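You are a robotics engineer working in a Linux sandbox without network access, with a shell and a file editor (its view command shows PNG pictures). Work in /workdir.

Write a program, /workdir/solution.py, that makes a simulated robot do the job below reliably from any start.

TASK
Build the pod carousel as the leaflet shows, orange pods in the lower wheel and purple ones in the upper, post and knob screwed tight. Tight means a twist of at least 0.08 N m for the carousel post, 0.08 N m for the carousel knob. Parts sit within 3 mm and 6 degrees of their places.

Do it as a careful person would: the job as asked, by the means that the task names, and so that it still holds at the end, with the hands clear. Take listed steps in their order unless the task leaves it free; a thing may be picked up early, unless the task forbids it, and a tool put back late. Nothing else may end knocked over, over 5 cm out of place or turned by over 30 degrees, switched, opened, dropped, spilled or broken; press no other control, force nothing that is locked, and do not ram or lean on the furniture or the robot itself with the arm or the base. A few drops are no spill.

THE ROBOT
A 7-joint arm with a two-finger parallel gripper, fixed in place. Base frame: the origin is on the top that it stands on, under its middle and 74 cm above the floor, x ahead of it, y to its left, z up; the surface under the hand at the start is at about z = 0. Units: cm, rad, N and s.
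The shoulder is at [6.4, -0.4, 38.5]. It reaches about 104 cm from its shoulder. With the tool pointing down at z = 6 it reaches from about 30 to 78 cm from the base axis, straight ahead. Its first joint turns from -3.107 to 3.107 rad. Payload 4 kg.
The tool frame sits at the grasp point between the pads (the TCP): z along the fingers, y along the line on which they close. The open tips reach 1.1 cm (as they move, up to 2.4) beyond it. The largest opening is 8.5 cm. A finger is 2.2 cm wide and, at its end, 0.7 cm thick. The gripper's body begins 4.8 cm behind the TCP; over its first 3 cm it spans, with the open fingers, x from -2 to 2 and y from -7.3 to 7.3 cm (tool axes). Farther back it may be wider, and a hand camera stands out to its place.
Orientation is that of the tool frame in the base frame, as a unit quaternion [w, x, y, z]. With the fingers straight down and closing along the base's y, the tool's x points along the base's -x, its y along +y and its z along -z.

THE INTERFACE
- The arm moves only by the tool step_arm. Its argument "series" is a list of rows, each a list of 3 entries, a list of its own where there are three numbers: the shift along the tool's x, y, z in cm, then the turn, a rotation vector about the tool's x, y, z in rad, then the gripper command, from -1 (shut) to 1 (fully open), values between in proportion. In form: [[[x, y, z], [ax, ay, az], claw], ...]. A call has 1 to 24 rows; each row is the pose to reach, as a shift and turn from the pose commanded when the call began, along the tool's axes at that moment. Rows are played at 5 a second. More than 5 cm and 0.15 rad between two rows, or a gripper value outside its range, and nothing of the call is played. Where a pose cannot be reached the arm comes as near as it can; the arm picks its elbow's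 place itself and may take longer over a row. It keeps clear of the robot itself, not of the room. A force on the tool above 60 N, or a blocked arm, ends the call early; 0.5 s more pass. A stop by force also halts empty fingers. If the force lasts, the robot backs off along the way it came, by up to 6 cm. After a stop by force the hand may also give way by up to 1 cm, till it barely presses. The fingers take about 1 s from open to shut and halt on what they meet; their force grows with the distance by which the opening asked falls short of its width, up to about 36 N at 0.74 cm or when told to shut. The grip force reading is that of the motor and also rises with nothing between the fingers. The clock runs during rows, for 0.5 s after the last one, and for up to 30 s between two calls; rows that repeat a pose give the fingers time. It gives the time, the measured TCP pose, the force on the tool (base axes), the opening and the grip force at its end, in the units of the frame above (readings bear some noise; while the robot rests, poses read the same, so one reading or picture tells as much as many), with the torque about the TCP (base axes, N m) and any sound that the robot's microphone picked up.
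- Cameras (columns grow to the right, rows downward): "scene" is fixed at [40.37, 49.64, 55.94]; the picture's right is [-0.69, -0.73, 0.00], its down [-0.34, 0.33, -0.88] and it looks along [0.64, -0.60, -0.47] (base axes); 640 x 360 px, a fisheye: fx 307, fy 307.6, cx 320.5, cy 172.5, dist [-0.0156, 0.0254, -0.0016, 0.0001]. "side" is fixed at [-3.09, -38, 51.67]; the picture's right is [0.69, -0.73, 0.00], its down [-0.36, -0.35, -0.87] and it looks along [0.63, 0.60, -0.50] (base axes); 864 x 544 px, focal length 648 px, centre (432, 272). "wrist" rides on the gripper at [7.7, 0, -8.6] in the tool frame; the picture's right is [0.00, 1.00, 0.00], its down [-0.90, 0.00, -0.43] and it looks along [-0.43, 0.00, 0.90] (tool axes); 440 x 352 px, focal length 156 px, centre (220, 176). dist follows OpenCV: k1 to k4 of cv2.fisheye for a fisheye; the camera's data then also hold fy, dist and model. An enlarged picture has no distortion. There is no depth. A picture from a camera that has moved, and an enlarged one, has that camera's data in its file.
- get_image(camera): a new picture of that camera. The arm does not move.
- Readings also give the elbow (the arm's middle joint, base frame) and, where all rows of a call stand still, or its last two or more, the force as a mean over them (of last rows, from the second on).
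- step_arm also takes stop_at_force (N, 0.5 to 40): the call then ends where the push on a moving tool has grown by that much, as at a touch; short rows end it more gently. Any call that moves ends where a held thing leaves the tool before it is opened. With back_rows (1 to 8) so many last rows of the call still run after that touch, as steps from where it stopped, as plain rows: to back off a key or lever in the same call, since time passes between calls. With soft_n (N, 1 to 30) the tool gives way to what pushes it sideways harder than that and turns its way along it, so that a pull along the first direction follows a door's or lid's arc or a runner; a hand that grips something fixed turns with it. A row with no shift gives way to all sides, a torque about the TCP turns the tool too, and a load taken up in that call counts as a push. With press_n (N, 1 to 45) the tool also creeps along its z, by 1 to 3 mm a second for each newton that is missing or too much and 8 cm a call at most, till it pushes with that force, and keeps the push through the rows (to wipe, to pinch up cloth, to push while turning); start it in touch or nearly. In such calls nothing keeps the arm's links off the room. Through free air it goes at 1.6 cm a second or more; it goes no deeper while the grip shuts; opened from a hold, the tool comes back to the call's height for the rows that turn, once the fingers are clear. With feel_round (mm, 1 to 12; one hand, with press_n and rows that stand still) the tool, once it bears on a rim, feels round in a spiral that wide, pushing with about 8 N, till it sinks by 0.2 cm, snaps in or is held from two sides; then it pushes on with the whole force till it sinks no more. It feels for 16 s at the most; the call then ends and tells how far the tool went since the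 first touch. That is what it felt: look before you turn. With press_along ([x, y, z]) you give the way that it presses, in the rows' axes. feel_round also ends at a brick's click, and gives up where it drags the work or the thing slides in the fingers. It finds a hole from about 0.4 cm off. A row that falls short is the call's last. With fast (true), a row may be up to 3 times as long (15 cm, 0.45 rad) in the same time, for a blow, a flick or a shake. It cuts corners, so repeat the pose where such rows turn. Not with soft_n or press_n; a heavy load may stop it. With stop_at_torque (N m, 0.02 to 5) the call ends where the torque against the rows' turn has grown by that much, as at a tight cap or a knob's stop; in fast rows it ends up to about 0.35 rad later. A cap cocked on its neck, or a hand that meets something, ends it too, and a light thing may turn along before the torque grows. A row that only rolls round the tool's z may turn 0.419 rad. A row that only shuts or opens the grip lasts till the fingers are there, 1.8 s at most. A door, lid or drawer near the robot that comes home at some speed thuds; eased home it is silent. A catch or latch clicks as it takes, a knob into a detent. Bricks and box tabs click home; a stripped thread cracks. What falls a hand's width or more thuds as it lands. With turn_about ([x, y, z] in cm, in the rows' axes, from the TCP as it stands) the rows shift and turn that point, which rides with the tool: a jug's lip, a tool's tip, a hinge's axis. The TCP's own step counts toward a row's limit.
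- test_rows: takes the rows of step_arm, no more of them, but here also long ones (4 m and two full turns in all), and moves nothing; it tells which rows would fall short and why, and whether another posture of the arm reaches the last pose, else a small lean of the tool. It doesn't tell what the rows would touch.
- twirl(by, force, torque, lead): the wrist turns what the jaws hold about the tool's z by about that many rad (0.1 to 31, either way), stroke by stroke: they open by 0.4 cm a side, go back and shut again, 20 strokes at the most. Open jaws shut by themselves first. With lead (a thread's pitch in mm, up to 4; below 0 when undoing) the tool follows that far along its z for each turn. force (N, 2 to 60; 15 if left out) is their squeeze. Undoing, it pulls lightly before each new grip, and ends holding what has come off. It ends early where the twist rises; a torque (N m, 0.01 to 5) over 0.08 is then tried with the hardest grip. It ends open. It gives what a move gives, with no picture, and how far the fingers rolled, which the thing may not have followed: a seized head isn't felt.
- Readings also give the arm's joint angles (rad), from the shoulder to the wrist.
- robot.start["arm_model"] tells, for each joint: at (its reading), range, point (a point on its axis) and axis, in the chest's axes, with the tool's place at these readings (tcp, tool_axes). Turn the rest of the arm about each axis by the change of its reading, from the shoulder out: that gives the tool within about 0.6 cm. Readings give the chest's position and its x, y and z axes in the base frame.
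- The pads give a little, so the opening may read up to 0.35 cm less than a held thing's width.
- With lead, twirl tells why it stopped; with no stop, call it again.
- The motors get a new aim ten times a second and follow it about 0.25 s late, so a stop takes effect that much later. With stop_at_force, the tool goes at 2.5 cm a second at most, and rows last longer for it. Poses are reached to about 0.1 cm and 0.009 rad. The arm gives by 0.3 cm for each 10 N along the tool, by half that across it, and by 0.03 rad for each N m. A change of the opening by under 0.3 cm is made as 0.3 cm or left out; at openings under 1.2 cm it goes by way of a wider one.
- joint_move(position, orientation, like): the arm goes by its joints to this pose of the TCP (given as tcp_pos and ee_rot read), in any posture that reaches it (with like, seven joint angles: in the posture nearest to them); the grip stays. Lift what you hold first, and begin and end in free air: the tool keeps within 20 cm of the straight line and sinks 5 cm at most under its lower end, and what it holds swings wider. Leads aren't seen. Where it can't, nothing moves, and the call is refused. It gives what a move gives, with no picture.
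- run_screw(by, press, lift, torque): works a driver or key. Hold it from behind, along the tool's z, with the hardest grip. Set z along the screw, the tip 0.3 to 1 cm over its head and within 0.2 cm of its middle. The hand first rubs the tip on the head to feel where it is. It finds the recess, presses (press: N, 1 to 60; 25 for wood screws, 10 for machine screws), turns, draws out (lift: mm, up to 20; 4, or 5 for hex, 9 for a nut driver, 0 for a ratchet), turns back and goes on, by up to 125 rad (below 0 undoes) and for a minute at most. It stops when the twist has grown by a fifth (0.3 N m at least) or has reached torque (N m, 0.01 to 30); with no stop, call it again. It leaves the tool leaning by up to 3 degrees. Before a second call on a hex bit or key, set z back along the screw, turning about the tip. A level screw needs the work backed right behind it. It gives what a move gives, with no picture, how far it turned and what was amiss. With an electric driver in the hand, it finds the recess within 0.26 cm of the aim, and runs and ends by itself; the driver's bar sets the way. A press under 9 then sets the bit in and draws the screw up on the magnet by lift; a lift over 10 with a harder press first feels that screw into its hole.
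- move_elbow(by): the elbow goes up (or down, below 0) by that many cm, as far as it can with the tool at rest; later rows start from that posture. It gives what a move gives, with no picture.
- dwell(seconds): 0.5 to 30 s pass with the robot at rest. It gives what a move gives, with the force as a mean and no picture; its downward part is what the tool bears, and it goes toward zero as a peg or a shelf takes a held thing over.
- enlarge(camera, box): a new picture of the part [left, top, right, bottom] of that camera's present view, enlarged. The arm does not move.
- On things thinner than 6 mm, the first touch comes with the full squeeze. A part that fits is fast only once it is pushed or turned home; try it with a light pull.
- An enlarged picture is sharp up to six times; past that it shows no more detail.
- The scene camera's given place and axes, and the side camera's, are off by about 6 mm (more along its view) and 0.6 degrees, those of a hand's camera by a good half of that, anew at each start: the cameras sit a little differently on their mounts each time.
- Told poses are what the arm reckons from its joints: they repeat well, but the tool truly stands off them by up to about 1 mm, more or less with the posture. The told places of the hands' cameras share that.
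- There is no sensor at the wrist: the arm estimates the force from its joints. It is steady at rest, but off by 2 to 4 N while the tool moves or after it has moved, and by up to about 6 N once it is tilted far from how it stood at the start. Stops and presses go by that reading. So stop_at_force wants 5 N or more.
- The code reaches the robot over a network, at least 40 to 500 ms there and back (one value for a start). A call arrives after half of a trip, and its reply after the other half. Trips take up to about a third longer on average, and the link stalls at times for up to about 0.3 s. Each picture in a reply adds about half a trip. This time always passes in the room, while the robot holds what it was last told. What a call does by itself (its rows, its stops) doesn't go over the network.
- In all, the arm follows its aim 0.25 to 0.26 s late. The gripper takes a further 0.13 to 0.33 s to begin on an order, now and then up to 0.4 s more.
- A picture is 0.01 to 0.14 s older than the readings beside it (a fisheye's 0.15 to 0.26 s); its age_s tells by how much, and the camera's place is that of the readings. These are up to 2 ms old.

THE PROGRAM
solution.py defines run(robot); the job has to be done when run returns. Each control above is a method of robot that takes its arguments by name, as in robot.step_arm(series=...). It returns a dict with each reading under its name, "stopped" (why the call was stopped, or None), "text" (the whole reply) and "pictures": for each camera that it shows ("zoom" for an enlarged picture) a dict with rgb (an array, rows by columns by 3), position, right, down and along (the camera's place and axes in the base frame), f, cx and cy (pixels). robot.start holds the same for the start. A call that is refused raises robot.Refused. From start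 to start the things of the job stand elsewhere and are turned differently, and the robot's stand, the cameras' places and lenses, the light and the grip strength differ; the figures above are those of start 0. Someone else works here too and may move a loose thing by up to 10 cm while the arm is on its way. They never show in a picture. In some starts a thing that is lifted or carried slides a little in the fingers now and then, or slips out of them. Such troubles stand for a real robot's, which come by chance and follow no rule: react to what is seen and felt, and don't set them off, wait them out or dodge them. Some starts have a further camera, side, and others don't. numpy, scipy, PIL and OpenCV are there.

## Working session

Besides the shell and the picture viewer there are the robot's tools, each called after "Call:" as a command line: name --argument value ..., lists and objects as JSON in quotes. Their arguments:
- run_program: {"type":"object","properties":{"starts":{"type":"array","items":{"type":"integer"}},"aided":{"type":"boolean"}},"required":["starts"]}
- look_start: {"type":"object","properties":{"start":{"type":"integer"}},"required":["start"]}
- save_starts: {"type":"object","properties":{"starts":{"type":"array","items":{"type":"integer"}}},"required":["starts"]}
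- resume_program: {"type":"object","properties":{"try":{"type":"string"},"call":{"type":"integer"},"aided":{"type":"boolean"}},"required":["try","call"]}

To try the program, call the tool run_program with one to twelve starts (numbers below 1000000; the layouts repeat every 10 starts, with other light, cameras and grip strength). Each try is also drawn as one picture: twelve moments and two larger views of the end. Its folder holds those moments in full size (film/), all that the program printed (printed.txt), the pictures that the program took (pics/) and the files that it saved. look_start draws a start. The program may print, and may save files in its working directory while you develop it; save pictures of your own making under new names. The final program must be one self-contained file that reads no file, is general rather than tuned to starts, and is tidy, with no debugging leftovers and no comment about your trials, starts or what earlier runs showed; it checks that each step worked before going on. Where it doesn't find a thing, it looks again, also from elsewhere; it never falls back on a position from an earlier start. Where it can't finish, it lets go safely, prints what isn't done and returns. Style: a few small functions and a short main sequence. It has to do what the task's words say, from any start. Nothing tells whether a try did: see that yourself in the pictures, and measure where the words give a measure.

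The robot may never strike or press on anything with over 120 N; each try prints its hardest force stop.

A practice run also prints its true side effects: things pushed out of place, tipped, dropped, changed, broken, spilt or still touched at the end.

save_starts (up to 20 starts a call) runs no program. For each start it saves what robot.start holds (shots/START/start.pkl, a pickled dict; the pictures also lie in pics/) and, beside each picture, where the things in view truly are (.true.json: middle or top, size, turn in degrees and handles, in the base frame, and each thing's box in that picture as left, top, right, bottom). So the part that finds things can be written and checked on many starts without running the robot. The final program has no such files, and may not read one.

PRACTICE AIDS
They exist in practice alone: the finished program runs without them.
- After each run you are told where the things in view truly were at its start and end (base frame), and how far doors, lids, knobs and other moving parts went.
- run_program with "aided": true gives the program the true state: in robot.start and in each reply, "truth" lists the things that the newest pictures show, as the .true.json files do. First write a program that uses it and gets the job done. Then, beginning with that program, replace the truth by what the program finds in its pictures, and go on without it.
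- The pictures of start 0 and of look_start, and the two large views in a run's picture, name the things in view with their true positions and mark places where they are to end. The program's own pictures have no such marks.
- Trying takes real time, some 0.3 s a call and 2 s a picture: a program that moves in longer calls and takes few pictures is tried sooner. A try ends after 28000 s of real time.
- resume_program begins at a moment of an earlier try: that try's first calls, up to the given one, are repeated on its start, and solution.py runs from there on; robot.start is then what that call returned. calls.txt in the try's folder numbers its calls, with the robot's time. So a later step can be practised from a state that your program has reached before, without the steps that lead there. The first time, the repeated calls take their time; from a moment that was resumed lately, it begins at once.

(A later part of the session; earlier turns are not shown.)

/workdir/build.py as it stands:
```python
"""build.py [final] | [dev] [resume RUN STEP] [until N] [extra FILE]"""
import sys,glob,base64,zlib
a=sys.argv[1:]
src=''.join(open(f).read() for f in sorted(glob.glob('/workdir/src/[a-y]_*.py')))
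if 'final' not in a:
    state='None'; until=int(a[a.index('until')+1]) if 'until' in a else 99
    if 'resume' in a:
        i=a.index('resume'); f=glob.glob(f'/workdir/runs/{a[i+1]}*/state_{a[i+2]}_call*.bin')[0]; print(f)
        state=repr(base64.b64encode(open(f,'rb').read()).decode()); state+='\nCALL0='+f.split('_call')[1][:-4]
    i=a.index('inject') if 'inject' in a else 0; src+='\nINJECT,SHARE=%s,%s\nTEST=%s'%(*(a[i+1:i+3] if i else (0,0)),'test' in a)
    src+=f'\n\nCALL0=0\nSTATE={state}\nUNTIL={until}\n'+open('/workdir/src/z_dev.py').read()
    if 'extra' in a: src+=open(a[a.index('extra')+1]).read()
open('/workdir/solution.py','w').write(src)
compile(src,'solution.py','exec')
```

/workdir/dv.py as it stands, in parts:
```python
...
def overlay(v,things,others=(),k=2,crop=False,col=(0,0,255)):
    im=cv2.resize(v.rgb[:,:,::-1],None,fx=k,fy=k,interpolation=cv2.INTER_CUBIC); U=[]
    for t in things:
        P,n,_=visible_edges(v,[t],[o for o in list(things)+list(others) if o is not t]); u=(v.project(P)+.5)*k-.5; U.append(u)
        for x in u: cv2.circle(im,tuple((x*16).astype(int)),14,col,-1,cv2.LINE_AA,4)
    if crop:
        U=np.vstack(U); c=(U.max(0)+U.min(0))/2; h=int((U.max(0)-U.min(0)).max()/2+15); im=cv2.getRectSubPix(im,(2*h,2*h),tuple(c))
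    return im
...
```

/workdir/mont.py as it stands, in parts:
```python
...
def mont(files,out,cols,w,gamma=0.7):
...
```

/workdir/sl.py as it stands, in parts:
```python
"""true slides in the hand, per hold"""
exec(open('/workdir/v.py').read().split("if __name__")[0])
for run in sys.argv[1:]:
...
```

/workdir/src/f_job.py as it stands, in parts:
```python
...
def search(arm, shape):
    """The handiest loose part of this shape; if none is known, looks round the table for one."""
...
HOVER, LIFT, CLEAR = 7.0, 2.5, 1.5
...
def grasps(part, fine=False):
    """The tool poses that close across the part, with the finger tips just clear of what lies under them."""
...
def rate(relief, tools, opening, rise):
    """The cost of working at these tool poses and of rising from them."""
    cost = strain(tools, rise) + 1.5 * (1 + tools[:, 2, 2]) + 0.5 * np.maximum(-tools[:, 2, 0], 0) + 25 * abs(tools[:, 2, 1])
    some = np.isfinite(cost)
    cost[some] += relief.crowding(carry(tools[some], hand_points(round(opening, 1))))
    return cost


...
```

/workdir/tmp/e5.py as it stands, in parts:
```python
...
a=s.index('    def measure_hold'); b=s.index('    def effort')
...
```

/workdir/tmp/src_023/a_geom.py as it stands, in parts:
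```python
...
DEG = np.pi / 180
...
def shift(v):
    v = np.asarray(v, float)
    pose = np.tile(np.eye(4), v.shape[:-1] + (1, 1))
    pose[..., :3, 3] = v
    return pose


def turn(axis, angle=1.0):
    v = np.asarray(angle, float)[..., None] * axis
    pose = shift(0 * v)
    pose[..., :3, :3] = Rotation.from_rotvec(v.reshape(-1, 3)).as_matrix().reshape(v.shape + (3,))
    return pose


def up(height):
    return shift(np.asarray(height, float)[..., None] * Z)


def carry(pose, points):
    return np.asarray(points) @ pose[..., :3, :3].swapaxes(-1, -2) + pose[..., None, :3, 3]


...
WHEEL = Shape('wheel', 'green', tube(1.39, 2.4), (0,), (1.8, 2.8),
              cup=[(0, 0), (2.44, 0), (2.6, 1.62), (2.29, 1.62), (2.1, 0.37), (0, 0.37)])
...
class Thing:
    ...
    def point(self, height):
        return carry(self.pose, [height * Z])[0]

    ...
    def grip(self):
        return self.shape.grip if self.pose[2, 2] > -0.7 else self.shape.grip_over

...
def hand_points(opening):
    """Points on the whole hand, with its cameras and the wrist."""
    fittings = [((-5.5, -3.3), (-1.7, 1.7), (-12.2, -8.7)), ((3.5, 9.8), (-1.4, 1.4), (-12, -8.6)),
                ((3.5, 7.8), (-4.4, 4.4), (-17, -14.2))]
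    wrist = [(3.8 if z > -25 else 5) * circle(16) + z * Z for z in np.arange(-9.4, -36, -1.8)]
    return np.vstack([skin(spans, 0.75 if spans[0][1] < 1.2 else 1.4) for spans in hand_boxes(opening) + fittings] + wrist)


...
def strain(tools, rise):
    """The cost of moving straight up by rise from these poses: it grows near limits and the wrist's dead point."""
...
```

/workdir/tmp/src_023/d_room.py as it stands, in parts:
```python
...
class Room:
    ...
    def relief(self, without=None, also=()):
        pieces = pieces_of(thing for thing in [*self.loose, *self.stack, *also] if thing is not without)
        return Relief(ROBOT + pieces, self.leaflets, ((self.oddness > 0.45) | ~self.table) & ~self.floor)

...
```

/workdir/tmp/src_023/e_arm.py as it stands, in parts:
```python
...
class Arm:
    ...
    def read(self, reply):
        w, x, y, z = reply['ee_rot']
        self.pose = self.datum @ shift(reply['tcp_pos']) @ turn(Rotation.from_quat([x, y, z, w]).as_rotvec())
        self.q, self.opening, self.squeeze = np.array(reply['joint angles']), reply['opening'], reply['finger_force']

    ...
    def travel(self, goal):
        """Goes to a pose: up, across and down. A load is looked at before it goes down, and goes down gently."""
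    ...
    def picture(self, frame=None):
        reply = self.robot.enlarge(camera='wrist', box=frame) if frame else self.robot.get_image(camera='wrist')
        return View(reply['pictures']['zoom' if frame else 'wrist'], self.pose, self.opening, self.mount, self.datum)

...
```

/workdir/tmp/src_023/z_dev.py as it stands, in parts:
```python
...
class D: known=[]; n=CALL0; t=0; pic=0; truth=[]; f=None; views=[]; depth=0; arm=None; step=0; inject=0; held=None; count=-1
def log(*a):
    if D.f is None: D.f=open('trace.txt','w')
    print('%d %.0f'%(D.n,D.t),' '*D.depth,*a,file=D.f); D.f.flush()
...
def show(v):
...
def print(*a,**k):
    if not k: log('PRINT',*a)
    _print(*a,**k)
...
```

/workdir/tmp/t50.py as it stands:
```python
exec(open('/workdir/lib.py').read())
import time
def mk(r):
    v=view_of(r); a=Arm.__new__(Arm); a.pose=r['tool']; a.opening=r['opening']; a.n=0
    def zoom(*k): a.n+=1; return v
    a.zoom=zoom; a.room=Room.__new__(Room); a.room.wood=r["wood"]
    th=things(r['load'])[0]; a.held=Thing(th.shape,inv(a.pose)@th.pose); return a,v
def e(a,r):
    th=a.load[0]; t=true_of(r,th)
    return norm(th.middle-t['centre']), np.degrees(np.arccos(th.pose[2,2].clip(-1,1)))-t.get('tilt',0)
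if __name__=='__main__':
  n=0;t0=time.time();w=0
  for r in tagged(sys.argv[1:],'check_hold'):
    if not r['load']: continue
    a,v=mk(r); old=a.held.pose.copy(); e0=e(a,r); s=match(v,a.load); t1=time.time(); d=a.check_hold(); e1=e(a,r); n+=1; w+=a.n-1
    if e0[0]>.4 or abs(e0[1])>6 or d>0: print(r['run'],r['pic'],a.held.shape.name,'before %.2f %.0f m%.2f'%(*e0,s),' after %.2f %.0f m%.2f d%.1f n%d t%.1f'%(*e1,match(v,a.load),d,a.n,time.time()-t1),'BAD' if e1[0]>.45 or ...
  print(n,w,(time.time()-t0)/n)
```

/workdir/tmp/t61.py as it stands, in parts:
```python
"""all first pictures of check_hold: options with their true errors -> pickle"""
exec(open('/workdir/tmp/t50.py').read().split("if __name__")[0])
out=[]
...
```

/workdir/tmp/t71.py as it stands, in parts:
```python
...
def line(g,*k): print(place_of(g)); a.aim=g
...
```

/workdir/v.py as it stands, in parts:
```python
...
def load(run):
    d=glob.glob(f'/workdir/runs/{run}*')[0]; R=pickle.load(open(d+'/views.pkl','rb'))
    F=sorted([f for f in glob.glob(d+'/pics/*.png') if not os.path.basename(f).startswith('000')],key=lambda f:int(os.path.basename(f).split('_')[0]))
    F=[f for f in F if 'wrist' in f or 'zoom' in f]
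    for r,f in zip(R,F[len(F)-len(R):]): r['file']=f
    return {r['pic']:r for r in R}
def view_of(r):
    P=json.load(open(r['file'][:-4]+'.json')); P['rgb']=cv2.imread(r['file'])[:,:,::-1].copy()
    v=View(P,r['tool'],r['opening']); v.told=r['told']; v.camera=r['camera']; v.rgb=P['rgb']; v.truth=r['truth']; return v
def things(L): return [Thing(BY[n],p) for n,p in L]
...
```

View /workdir/tmp/a.png

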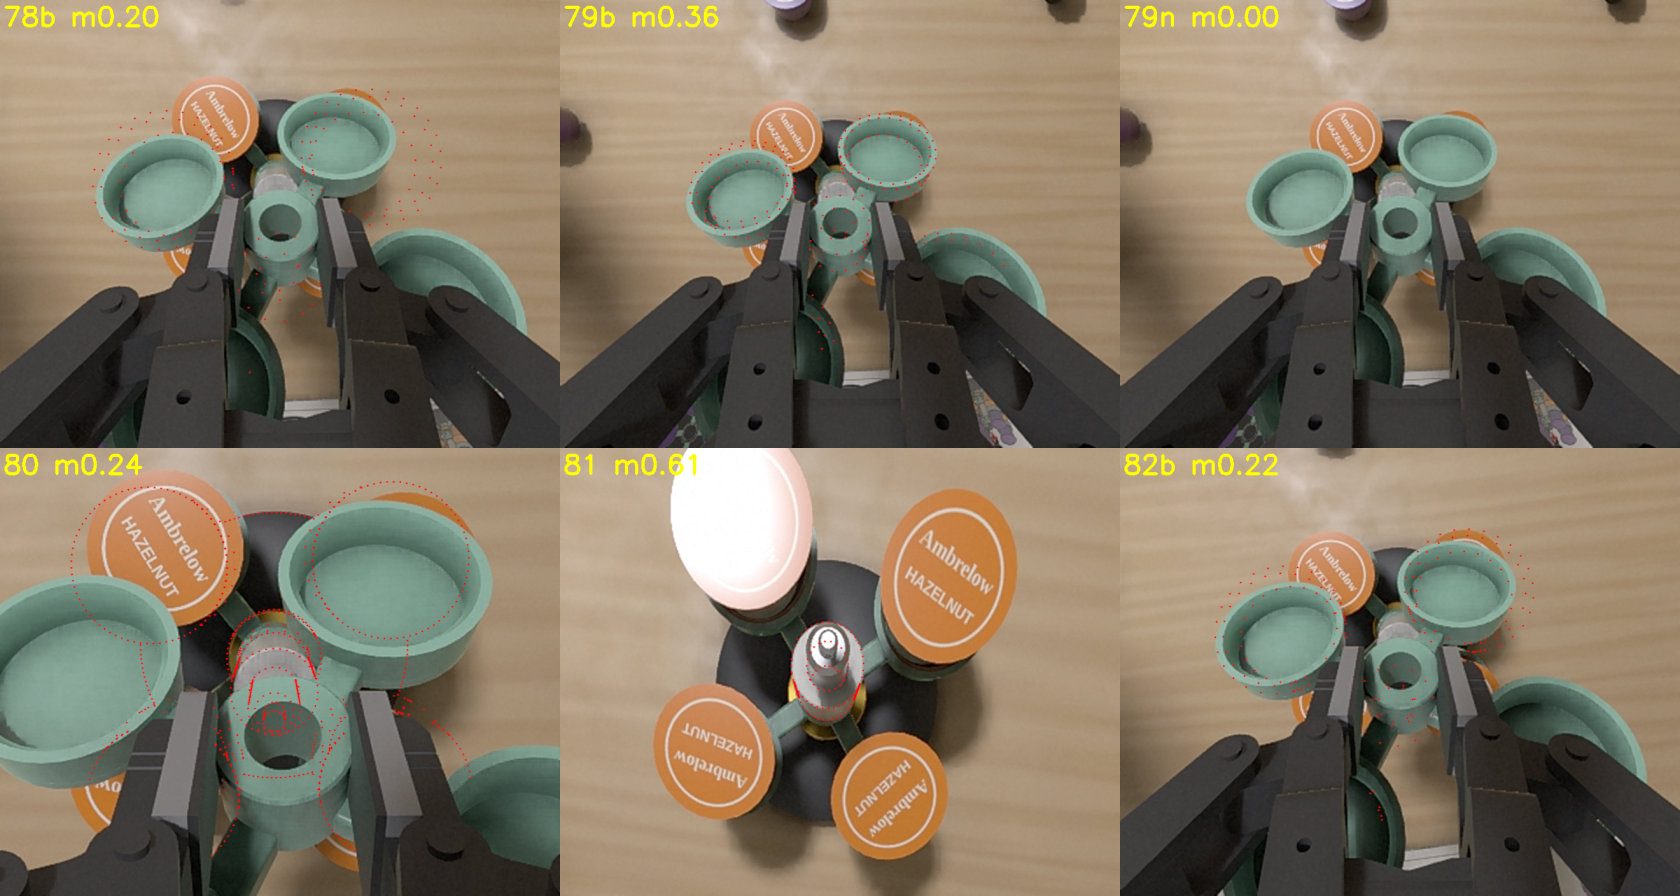

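```bash
cd /workdir && cat > tmp/t72.py <<'E'
import glob,re,collections,numpy as np
S=collections.defaultdict(list)
for f in sorted(glob.glob('runs/02[0-5]_*/trace.txt')):
    best=0; name='?'
    for l in open(f):
        m=re.search(r'take <([a-z ]+) \[',l)
        if m: name=m.group(1).split()[-1]
        m=re.search(r'measure (\S+) (\S+) (\S+)',l)
        if m: best=max(best,*map(float,m.groups()))
        m=re.search(r'= check_hold \S+ (pic\d+).*err\[(.*?)\] tilt (\S+)/(\S+)',l)
        if m:
            e=np.linalg.norm(np.fromstring(m.group(2),sep=' ')); dt=abs(float(m.group(3))-float(m.group(4))) if m.group(4)!='None' else 0
            S[name].append((best,e<0.45 and dt<6,f[5:17],m.group(1),round(e,2),dt))
        if '= check_hold' in l: best=0
for n,v in S.items():
    g=sorted(x for x in v if x[1]); b=sorted(x for x in v if not x[1])
    print(n,len(g),'good lowest',[(x[0],x[2],x[3]) for x in g[:4]],'p5 %.2f'%np.percentile([x[0] for x in g],5)); print('   bad',len(b),[(x[0],x[2],x[4],x[5]) for x in b[::max(1,len(b)//6)]])
E
python tmp/t72.py; awk '$1>=380 && $1<=420' runs/025_start177/trace.txt | cut -c1-170 | grep -E "set_aside|lower|TRUTH|PRINT|confirm|look_|release" | tail -22
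```

```text
post 178 good lowest [(0, '020_start100', 'pic28'), (0, '020_start100', 'pic31'), (0, '020_start101', 'pic31'), (0, '020_start102', 'pic30')] p5 0.00
   bad 17 [(0, '020_start101', np.float64(3.11), 0.0), (0, '022_start120', np.float64(3.56), 68.0), (0, '022_start120', np.float64(3.56), 68.0), (0, '022_start120', np.float64(3.56), 68.0), (0, '022_start120', np.float64(3.51), 68.0), (0, '022_start120', np.float64(3.51), 68.0), (0, '022_start120', np.float64(3.51), 68.0), (0, '022_start120', np.float64(3.51), 68.0), (0, '022_start120', np.float64(3.51), 68.0)]
bearing 58 good lowest [(0, '020_start100', 'pic36'), (0, '020_start101', 'pic40'), (0, '020_start102', 'pic47'), (0, '020_start103', 'pic34')] p5 0.00
   bad 7 [(0.69, '025_start197', np.float64(0.2), 8.0), (0.71, '025_start197', np.float64(0.3), 8.0), (0.72, '025_start197', np.float64(0.26), 8.0), (0.72, '025_start197', np.float64(0.24), 8.0), (0.72, '025_start197', np.float64(0.26), 7.0), (0.75, '025_start197', np.float64(0.27), 8.0), (0.76, '025_start197', np.float64(0.27), 7.0)]
wheel 124 good lowest [(0, '020_start100', 'pic41'), (0, '020_start100', 'pic75'), (0, '020_start101', 'pic45'), (0, '020_start101', 'pic77')] p5 0.00
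   bad 16 [(0.15, '025_start177', np.float64(0.37), 45.0), (0.16, '025_start177', np.float64(0.37), 44.0), (0.16, '025_start177', np.float64(0.36), 44.0), (0.16, '025_start177', np.float64(0.41), 45.0), (0.17, '025_start177', np.float64(0.39), 44.0), (0.17, '025_start177', np.float64(0.37), 44.0), (0.18, '025_start177', np.float64(0.35), 44.0), (0.19, '025_start177', np.float64(0.38), 45.0)]
pod 443 good lowest [(0, '020_start100', 'pic107'), (0, '020_start100', 'pic46'), (0, '020_start100', 'pic51'), (0, '020_start100', 'pic56')] p5 0.00
   bad 8 [(0, '020_start102', np.float64(0.14), 6.0), (0, '020_start105', np.float64(2.52), 52.0), (0, '020_start106', np.float64(2.3), 80.0), (0, '020_start106', np.float64(2.33), 80.0), (0, '020_start109', np.float64(0.27), 6.0), (0, '022_start111', np.float64(0.5), 7.0), (0, '022_start115', np.float64(0.34), 6.0), (0, '022_start117', np.float64(0.61), 8.0)]
sleeve 59 good lowest [(0, '020_start100', 'pic66'), (0, '020_start101', 'pic72'), (0, '020_start102', 'pic81'), (0, '020_start104', 'pic76')] p5 0.00
   bad 2 [(0, '022_start111', np.float64(0.17), 180.0), (0, '022_start111', np.float64(0.22), 179.0)]
knob 92 good lowest [(0, '020_start100', 'pic112'), (0, '020_start100', 'pic115'), (0, '020_start101', 'pic102'), (0, '020_start101', 'pic105')] p5 0.00
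   bad 2 [(0, '022_start119', np.float64(0.55), 1.0), (0, '022_start119', np.float64(0.52), 1.0)]
382 755    lower [68.5 25.5  0. ] yaw140 lean180 -1.00 7
383 760     TRUTH pod wheel [68.5, 25.6, 1.8] tilt 5 nearest known [67.2, 11.3, 1.2]
384 762     TRUTH pod wheel [68.5, 25.6, 1.2] tilt 0 nearest known [68.5, 25.6, 1.8]
384 762    = lower 0.12 
384 762    release 7.00
386 765  PRINT Trying again: the wheel did not go into place
388 767   confirm <wheel [68.5 25.5  1.2] m0.50>
390 767   = confirm None pic125 m0.09 
391 771    confirm <wheel [68.5 25.5  1.2] m0.50>
393 771    = confirm <wheel [68.54 25.56  1.2 ] m0.56> pic127 m0.56 err[ 0.04 -0.04  0.  ] tilt 0/0 yaw 72/73
394 775   confirm <wheel [68.54 25.56  1.2 ] m0.56>
396 775   = confirm <wheel [68.54 25.54  1.2 ] m0.57> pic129 m0.57 err[ 0.04 -0.06  0.  ] tilt 0/0 yaw 72/73
409 794    lower [52.56 10.35 11.25] yaw81 lean180 -0.30 12
411 800    = lower -0.07 
411 800   release 5.20
417 813   confirm <purple pod [37.75 20.15  2.21] m0.70>
419 813   = confirm <purple pod [37.66 20.23  2.21] m0.70> pic134 m0.70 err[0.06 0.03 0.01] tilt 0/0
```

```bash
cd /workdir && awk '/advance 2 bearing/{f=1} /advance 3/{f=0} f' runs/025_start197/trace.txt | cut -c1-175 | grep -v -E "bring|\. joint|  check_hold$|carousel_in_place$" | head -90; sed -i 's/runs\/02\[0-5\]/runs\/02[35]/' tmp/t72.py && python tmp/t72.py | cut -c1-300
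```

```text
110 387  ======== advance 2 bearing cpu 48
110 387  in_the_way
110 387  approach bearing None
110 387   search bearing
110 387   = search <bearing [77.24 40.52  0.6 ] m0.51> 
110 387   plan_grasp <bearing [77.24 40.52  0.6 ] m0.51> 6
110 387   = plan_grasp [76.49 40.61  2.66] yaw-6 lean40 o5.4 
113 395   . step_  p [76.49 40.59  9.63] F [-1.5 -0.7  1.5] o 5.41 g 0.0 
113 395   confirm <bearing [77.24 40.52  0.6 ] m0.51>
115 395   = confirm <bearing [77.1  40.61  0.6 ] m0.76> pic38 m0.76 err[0.1  0.11 0.  ] tilt 0/0
115 395   plan_grasp <bearing [77.1  40.61  0.6 ] m0.76> 6
115 395   = plan_grasp [76.34 40.67  2.66] yaw-4 lean40 o5.4 
115 395  = approach (<bearing [77.1  40.61  0.6 ] m0.76>, [76.34 40.67  2.66] yaw-4 lean40 o5.4) 
115 395  take <bearing [77.1  40.61  0.6 ] m0.76> [76.34 40.67  2.66] yaw-4 lean40 o5.4
116 398   . step_ stop_at_force=7 p [76.31 40.64  6.6 ] F [-1.2  1.4  2.3] o 5.41 g 0.0 
117 401   . step_ stop_at_force=7 p [76.32 40.72  2.7 ] F [-1.1  3.2  2.6] o 5.41 g 0.0 
118 403   . step_  p [76.32 40.69  2.71] F [-1.1  3.4  2.7] o 3.51 g 37.8 
119 405   . step_  p [76.36 40.67  5.16] F [-3.1  1.3  0. ] o 3.51 g 37.5 
119 405   LIFT bearing [0.  0.  2.5]
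119 405  mount
120 407    . step_  p [76.3  40.67 12.01] F [-2.4  0.7 -0.1] o 3.51 g 37.4 
122 412    . step_  p [61.05 22.    9.71] F [-2.  -0.7  0. ] o 3.51 g 37.7 
123 413    . step_  p [61.08 22.   19.98] F [-1.8  1.4  0. ] o 3.51 g 37.8 
126 418    . step_  p [52.28 11.23 19.21] F [-2.8  0.3  2. ] o 3.51 g 37.8 
127 418    measure 0.67 0.60 0.69
127 418   = check_hold 0.42 pic39 hold [-0.87 -0.07  2.19] axis [ 0.74  0.   -0.67] err[ 0.1   0.11 -0.13] tilt 8/0
128 418   = carousel_in_place True pic40 m0.57 [52.62 10.5 ] err[0.12 0.1  0.  ] tilt 0/0
129 421    . step_  p [52.27 11.2  20.03] F [-0.3  1.1  0.3] o 3.51 g 37.8 
131 425    . step_  p [52.56 11.56 19.14] F [-0.9  1.3  0.1] o 3.51 g 37.3 
132 425    measure 0.71 0.66 0.71
132 425   = check_hold 0.00 pic41 hold [-0.87 -0.07  2.19] axis [ 0.74  0.   -0.67] err[ 0.12  0.01 -0.28] tilt 0/8
133 425   = carousel_in_place True pic42 m0.55 [52.62 10.5 ] err[0.12 0.1  0.  ] tilt 0/0
133 425   insert [52.62 10.5   3.25] yaw-90 lean180 [0. 0. 0.]
134 428    . step_  p [52.53 11.55 18.03] F [-1.6 -1.1  0.6] o 3.51 g 38.2 
134 428    lower [52.62 10.5   3.25] yaw-90 lean180 -0.30 12
135 432     . step_ stop_at_force=12 p [52.55 11.52 15.3 ] F [-0.8 -0.6  3. ] o 3.51 g 37.9 stopped in row 13: the force on the tool changed by as much as was asked; the comma
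135 432    = lower 9.33 
135 432    lower [52.61 10.47  3.25] yaw-90 lean180 -0.30 12
136 433     . step_ stop_at_force=12 p [52.56 11.52 15.29] F [-2.  -0.8  2.9] o 3.51 g 37.4 stopped in row 4: the force on the tool changed by as much as was asked; the comman
136 433    = lower 9.32 
137 434    . step_  p [52.6  11.58 19.21] F [-1.5  0.5 -0.7] o 3.51 g 38.0 
137 434   = insert False 
138 434    measure 0.75 0.66 0.71
138 434   = check_hold 0.00 pic43 hold [-0.87 -0.07  2.19] axis [ 0.74  0.   -0.67] err[ 0.16  0.03 -0.21] tilt 0/8
139 434   = carousel_in_place True pic44 m0.53 [52.62 10.5 ] err[0.12 0.1  0.  ] tilt 0/0
139 434   insert [52.62 10.5   3.25] yaw-90 lean180 [0. 0. 0.]
140 438    . step_  p [52.55 11.54 18.11] F [-2.8  0.4  1.5] o 3.51 g 37.4 
140 438    lower [52.62 10.5   3.25] yaw-90 lean180 -0.30 12
141 441     . step_ stop_at_force=12 p [52.56 11.53 15.28] F [-0.9 -0.5  2.7] o 3.51 g 37.5 stopped in row 13: the force on the tool changed by as much as was asked; the comma
141 441    = lower 9.31 
141 441    lower [52.62 10.48  3.25] yaw-90 lean180 -0.30 12
142 443     . step_ stop_at_force=12 p [52.56 11.53 15.27] F [-0.9 -0.7  2.5] o 3.51 g 37.9 stopped in row 4: the force on the tool changed by as much as was asked; the comman
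142 443    = lower 9.30 
143 444    . step_  p [52.54 11.57 19.18] F [-1.6 -0.7 -1.4] o 3.51 g 37.6 
143 444   = insert False 
144 444    measure 0.72 0.65 0.67
144 444   = check_hold 0.00 pic45 hold [-0.87 -0.07  2.19] axis [ 0.74  0.   -0.67] err[ 0.09  0.02 -0.24] tilt 0/8
145 444   = carousel_in_place True pic46 m0.52 [52.62 10.5 ] err[0.12 0.1  0.  ] tilt 0/0
145 444   insert [52.62 10.5   3.25] yaw-90 lean180 [0.17 0.   0.  ]
146 447    . step_  p [52.51 11.39 18.09] F [-3.4 -1.6  1. ] o 3.51 g 38.1 
146 447    lower [52.62 10.33  3.25] yaw-90 lean180 -0.30 12
147 450     . step_ stop_at_force=12 p [52.55 11.53 15.27] F [-1.3  0.2  5.1] o 3.51 g 38.2 stopped in row 12: the force on the tool changed by as much as was asked; the comma
147 450    = lower 9.30 
147 450    lower [52.61 10.49  3.25] yaw-90 lean180 -0.30 12
148 452     . step_ stop_at_force=12 p [52.55 11.53 15.25] F [-1.5  0.4  4.3] o 3.51 g 37.4 stopped in row 4: the force on the tool changed by as much as was asked; the comman
148 452    = lower 9.28 
149 453    . step_  p [52.53 11.42 19.2 ] F [-2.1 -0.9  0. ] o 3.51 g 37.7 
149 453   = insert False 
150 453    measure 0.72 0.67 0.70
150 453   = check_hold 0.00 pic47 hold [-0.87 -0.07  2.19] axis [ 0.74  0.   -0.67] err[ 0.09 -0.03 -0.22] tilt 0/8
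151 453   = carousel_in_place True pic48 m0.55 [52.62 10.5 ] err[0.12 0.1  0.  ] tilt 0/0
152 457    . step_  p [52.57 11.58 19.14] F [-0.4 -0.8 -0.1] o 3.51 g 37.7 
152 457   insert [52.62 10.5   3.25] yaw-90 lean180 [-0.17  0.    0.  ]
153 458    . step_  p [52.58 11.73 18.07] F [-2.  -1.7  0.9] o 3.51 g 38.2 
153 458    lower [52.62 10.67  3.25] yaw-90 lean180 -0.30 12
154 461     . step_ stop_at_force=12 p [52.55 11.53 15.26] F [-3.6 -3.8  5. ] o 3.51 g 37.6 stopped in row 13: the force on the tool changed by as much as was asked; the comma
154 461    = lower 9.29 
154 461    lower [52.6  10.48  3.25] yaw-90 lean180 -0.30 12
155 463     . step_ stop_at_force=12 p [52.56 11.52 15.23] F [-2.7 -4.6  4.6] o 3.51 g 37.6 stopped in row 4: the force on the tool changed by as much as was asked; the comman
155 463    = lower 9.26 
156 464    . step_  p [52.54 11.76 19.17] F [-2.  -0.3 -0.6] o 3.51 g 37.7 
156 464   = insert False 
157 464    measure 0.76 0.69 0.68
157 464   = check_hold 0.00 pic49 hold [-0.87 -0.07  2.19] axis [ 0.74  0.   -0.67] err[ 0.1   0.01 -0.25] tilt 0/7
158 464   = carousel_in_place True pic50 m0.50 [52.62 10.5 ] err[0.12 0.1  0.  ] tilt 0/0
159 467    . step_  p [52.53 11.58 19.12] F [-0.7 -0.2 -1. ] o 3.51 g 37.6 
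159 467   insert [52.62 10.5   3.25] yaw-90 lean180 [0.   0.17 0.  ]
160 468    . step_  p [52.79 11.6  18.01] F [-2.8  0.8  0.6] o 3.51 g 38.3 
160 468    lower [52.79 10.5   3.25] yaw-90 lean180 -0.30 12
161 471     . step_ stop_at_force=12 p [52.67 11.67 16.11] F [-4.3  0.9  0.8] o 3.51 g 37.9 stopped in row 10: the force on the tool changed by as much as was asked; the comma
post 104 good lowest [(0.42, '023_start127', 'pic30'), (0.43, '023_start123', 'pic27'), (0.43, '023_start123', 'pic29'), (0.43, '023_start125', 'pic31')] p5 0.44
   bad 0 []
bearing 33 good lowest [(0.68, '025_start197', 'pic53'), (0.69, '023_start126', 'pic51'), (0.72, '023_start129', 'pic46'), (0.72, '025_start167', 'pic43')] p5 0.71
   bad 7 [(0.69, '025_start197', np.float64(0.2), 8.0), (0.71, '025_start197', np.float64(0.3), 8.0), (0.72, '025_start197', np.float64(0.26), 8.0), (0.72, '025_start197', np.float64(0.24), 8.0), (0.72, '025_start197', np.float64(0.26), 7.0), (0.75, '025_start197', np.float64(0.27), 8.0), (0.76, '02
wheel 70 good lowest [(0.24, '025_start196', 'pic86'), (0.25, '025_start186', 'pic85'), (0.39, '023_start133', 'pic87'), (0.4, '023_start123', 'pic101')] p5 0.40
   bad 16 [(0.15, '025_start177', np.float64(0.37), 45.0), (0.16, '025_start177', np.float64(0.37), 44.0), (0.16, '025_start177', np.float64(0.36), 44.0), (0.16, '025_start177', np.float64(0.41), 45.0), (0.17, '025_start177', np.float64(0.39), 44.0), (0.17, '025_start177', np.float64(0.37), 44.0), (
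pod 235 good lowest [(0.51, '025_start196', 'pic73'), (0.53, '023_start130', 'pic127'), (0.54, '023_start123', 'pic116'), (0.55, '023_start123', 'pic75')] p5 0.57
   bad 0 []
sleeve 36 good lowest [(0.43, '025_start187', 'pic74'), (0.46, '023_start132', 'pic80'), (0.48, '025_start156', 'pic89'), (0.49, '025_start186', 'pic77')] p5 0.47
   bad 0 []
knob 38 good lowest [(0.49, '023_start126', 'pic145'), (0.51, '023_start132', 'pic113'), (0.52, '023_start129', 'pic116'), (0.54, '023_start124', 'pic121')] p5 0.52
   bad 0 []
```

```bash
cd /workdir && cat tmp/t61.py; awk '/advance 2 bearing/{f=1} /advance 3/{f=0} f' runs/025_start197/trace.txt | cut -c1-175 | grep -E "measure|= check_hold|= insert|= lower" | tail -16; cat > tmp/t73.py <<'E'
import sys; sys.argv=['x']
exec(open('/workdir/v.py').read().split("if __name__")[0])
R=load('025_start197'); r=R[39]; v=view_of(r)
ims=[]
F=r['fits']
print([(round(f[0],2)) for f in F])
best=max(F,key=lambda f:f[0])
for f in (F[0],F[1],best):
    T=things(f[1]); im=overlay(v,T,k=3); cv2.putText(im,f'm{f[0]:.2f}',(5,40),0,1.4,(0,255,255),3); ims.append(im); print(T[0].middle,T[0].pose[:3,2])
print([t for t in r['truth'] if 'bearing' in t['name']])
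mont(ims,'/workdir/tmp/a.png',3,640)
E
python tmp/t73.py
```

```text
"""all first pictures of check_hold: options with their true errors -> pickle"""
exec(open('/workdir/tmp/t50.py').read().split("if __name__")[0])
out=[]
for run in sys.argv[2:]:
  for d in sorted(glob.glob(f'/workdir/runs/{run}*')):
    name=d.split('/')[-1]; R=load(name); ms=0; pics=[]
    for l in open(d+'/trace.txt'):
        if re.search(r'measure [-\d.]+',l): ms+=1
        m=re.search(r'= check_hold .*?pic(\d+)',l)
        if m: pics.append((int(m[1])-max(ms-1,0),int(m[1]))); ms=0
    for p,p2 in pics:
        if p not in R or not R[p]['load'] or (name=='022_start120' and p>28): continue
        if os.environ.get('ONLY') and f'{name[9:]}:{p}' not in os.environ['ONLY'].split(): continue
        r=R[p]; a,v=mk(r); v2=view_of(R[p2]); views=[v,v2]; a.zoom=lambda *k:views.pop(0); e0=e(a,r); b=a.load[0]; rec=[]
        mh=a.possible_holds
        def mh2(*k):
            x=mh(*k); t=true_of(r,b)
            rec.append([(s,th.pose,norm(th.middle-t['centre']),np.degrees(np.arccos(th.pose[2,2].clip(-1,1)))-t.get('tilt',0)) for s,th in x]); return x
        a.possible_holds=mh2; dd=a.check_hold(); e1=e(a,r); out.append((name,p,b.shape.name,b.pose,e0,e1,rec))
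        if e0[0]>.35 or abs(e0[1])>5 or dd>0.01: print(name[9:],p,b.shape.name,'before %.2f %.0f'%e0,'after %.2f %.0f d%.2f'%(*e1,dd),[np.round([o[0][0],o[1][0],max([x[0] for x in o[2:]] or [0])],2).tolist() for o in rec],'BAD' if e1[0]>.35 or abs(e1[1])>5 else '',flush=True)
pickle.dump(out,open(f'/workdir/tmp/holds_{sys.argv[1]}.pkl','wb')); print(len(out))
168 482    = lower 9.22 
169 484    = lower 9.20 
170 485   = insert False 
171 485    measure 0.66 0.66 0.68
171 485   = check_hold 0.51 pic53 hold [-0.69 -0.06  1.98] axis [ 0.66  0.   -0.75] err[ 0.09  0.07 -0.03] tilt 7/7
175 492    = lower 10.39 
176 494    = lower 10.41 
177 495   = insert False 
178 495    measure 0.75 0.67 0.70
178 495   = check_hold 0.00 pic55 hold [-0.69 -0.06  1.98] axis [ 0.66  0.   -0.75] err[ 0.08  0.05 -0.02] tilt 0/0
182 501    = lower 10.70 
183 502   = insert False 
184 502    measure 0.76 0.69 0.69
184 502   = check_hold 0.00 pic57 hold [-0.69 -0.06  1.98] axis [ 0.66  0.   -0.75] err[0.14 0.05 0.03] tilt 0/0
190 519    = lower 0.01 
190 519   = insert True 
[0.6, 0.6, 0.64, 0.64, 0.64, 0.64, 0.68, 0.69, 0.61, 0.63, 0.66, 0.64, 0.7, 0.7, 0.68, 0.68, 0.64, 0.68, 0.73, 0.73, 0.7, 0.7, 0.74, 0.73, 0.35, 0.33, 0.74, 0.73, 0.63, 0.64, 0.73, 0.66]
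[52.74  10.564 17.145] [ 0.007 -0.005  1.   ]
[52.757 10.57  17.189] [ 0.007 -0.004  1.   ]
[52.693 10.611 16.987] [ 0.078 -0.127  0.989]
[{'name': 'brass bearing', 'centre': [52.6, 10.5, 17.1], 'size': [3.8, 3.8, 1.2], 'yaw': 98.0, 'tilt': 0, 'foot_top_z': [16.5, 17.7]}]
```

View /workdir/tmp/a.png

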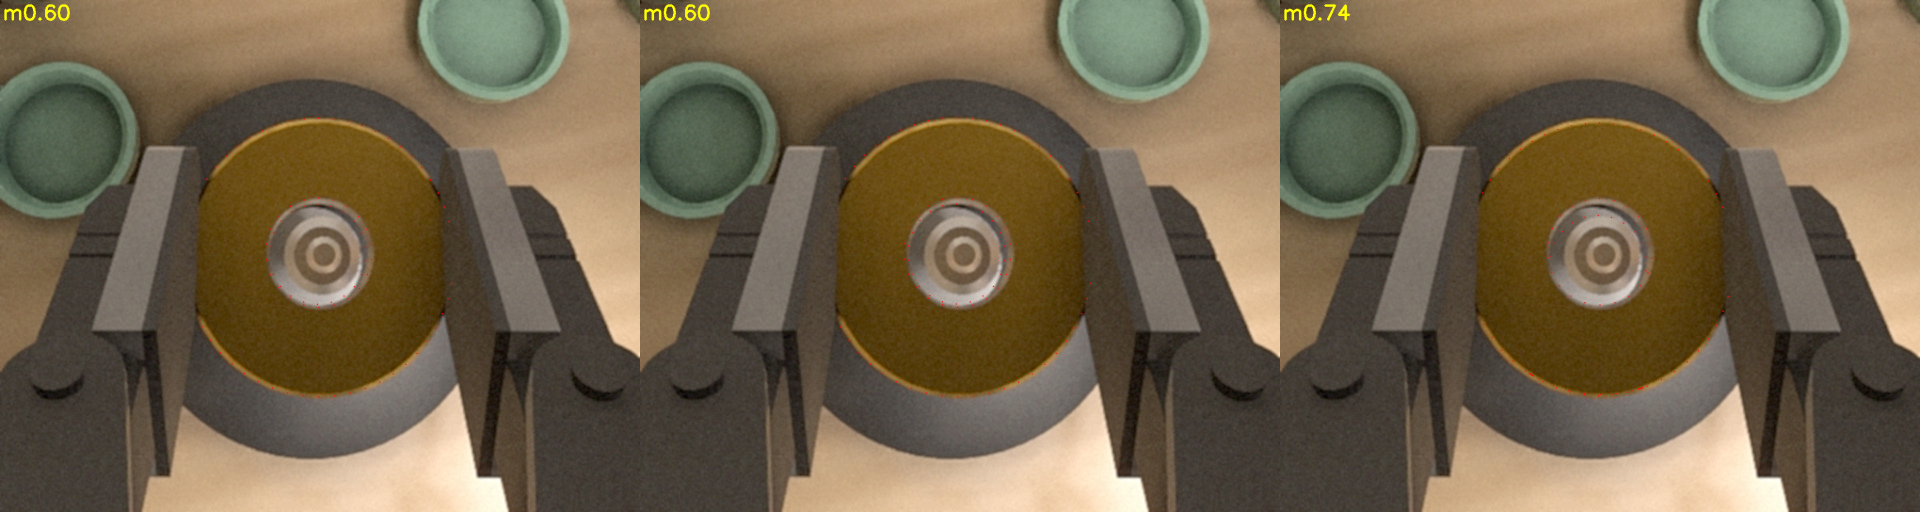

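```bash
cd /workdir && cat > tmp/t74.py <<'E'
import glob,re,collections,numpy as np
n=collections.Counter(); att=collections.defaultdict(list)
for f in sorted(glob.glob('runs/0[12]*/trace.txt')):
    name='?'; ms=[]; k=0
    for l in open(f):
        m=re.search(r'take <([a-z ]+) \[',l)
        if m: name=m.group(1).split()[-1]; k=0; n[name]+=1
        m=re.search(r'measure (\S+) (\S+) ?(\S*)',l)
        if m: ms.append(m.groups())
        if '= insert' in l:
            k+=1
            if 'True' in l and f>='runs/020': att[name].append(k)
        m=re.search(r'= check_hold (\S+) (pic\d+).*err\[(.*?)\] tilt (\S+)/(\S+)',l)
        if m:
            if name=='bearing' and m.group(1)!='None' and float(m.group(1))>0.1: print(f[5:17],m.groups(),ms)
            ms=[]
print(n); print({k:collections.Counter(v) for k,v in att.items()})
E
python tmp/t74.py | cut -c1-420
```

```text
022_start121 ('0.79', 'pic37', ' 0.03  0.   -0.22', '5', '4') []
023_start129 ('0.37', 'pic46', '-0.1   0.01 -0.18', '0', '0') [('0.68', '0.71', '0.72')]
023_start134 ('0.44', 'pic44', '-0.08  0.13 -0.02', '1', '1') [('0.28', '0.68', '0.73')]
025_start167 ('0.22', 'pic43', '-0.14 -0.14 -0.04', '0', '1') [('0.62', '0.72', '0.71')]
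025_start197 ('0.42', 'pic39', ' 0.1   0.11 -0.13', '8', '0') [('0.67', '0.60', '0.69')]
025_start197 ('0.51', 'pic53', ' 0.09  0.07 -0.03', '7', '7') [('0.66', '0.66', '0.68')]
Counter({'pod': 369, 'post': 108, 'wheel': 98, 'knob': 96, 'bearing': 59, 'sleeve': 45})
{'post': Counter({1: 44, 4: 1}), 'bearing': Counter({1: 44, 9: 1}), 'wheel': Counter({1: 87}), 'pod': Counter({1: 310}), 'sleeve': Counter({1: 34, 2: 5, 4: 2, 3: 1}), 'knob': Counter({1: 30})}
```

```bash
cd /workdir && cat > tmp/x72.py <<'E'

_adv2,_cip=advance,carousel_in_place
D.tipped=0
def advance(arm,shape):
    if len(arm.room.stack)==9 and not D.tipped and not arm.held:
        D.tipped=1; relief=arm.room.relief(); best=[]
        for pod in arm.room.stack:
            if pod.shape is ORANGE:
                out=(pod.middle-arm.room.stack[0].middle)*[1,1,0]; out/=norm(out); T=grasps(pod,True)
                T=T[abs(T[:,:3,1]@out)<0.06]; axis=np.cross(out,Z)
                G=up(0.75)@shift(pod.point(0))@turn(axis,24*DEG)@shift(-pod.point(0))@T
                c=rate(relief,T,5.7,HOVER)+strain(G,HOVER)+99*np.array([norm((carry(g,hand_points(5.7))-pod.middle+5.5*out)[:,:2],axis=1)[carry(g,hand_points(5.7))[:,2]<15.5].min()<1.2 for g in G])
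                best.append((c.min(),T[c.argmin()],G[c.argmin()]))
        c,T,G=min(best,key=lambda b:b[0]); log('TIP',c,show(T),show(G))
        arm.travel(up(HOVER)@T); arm.grip(5.7); arm.line(T,10); arm.grip(4.5); arm.line(up(0.6)@T); arm.line(G); arm.grip(5.7); arm.line(up(HOVER+3)@arm.aim)
        arm.picture(); log('TIPPED',[(t['centre'],t.get('tilt')) for t in D.truth if 'hazel' in t['name']])
    return _adv2(arm,shape)
def carousel_in_place(arm):
    r=_cip(arm)
    if D.tipped==1 and arm.held.shape is WHEEL: D.tipped=2; log('FORCED not in place; was',r); return False
    return r
E
python build.py dev until 10 extra tmp/x72.py && python - <<'E'
import numpy as np
from scipy.spatial.transform import Rotation as R
out=np.array([1,0,0.]); print(R.from_rotvec(np.cross(out,[0,0,1])*0.42).apply([0,0,1]))
E
```

```text
[-0.40776045  0.          0.91308894]
```

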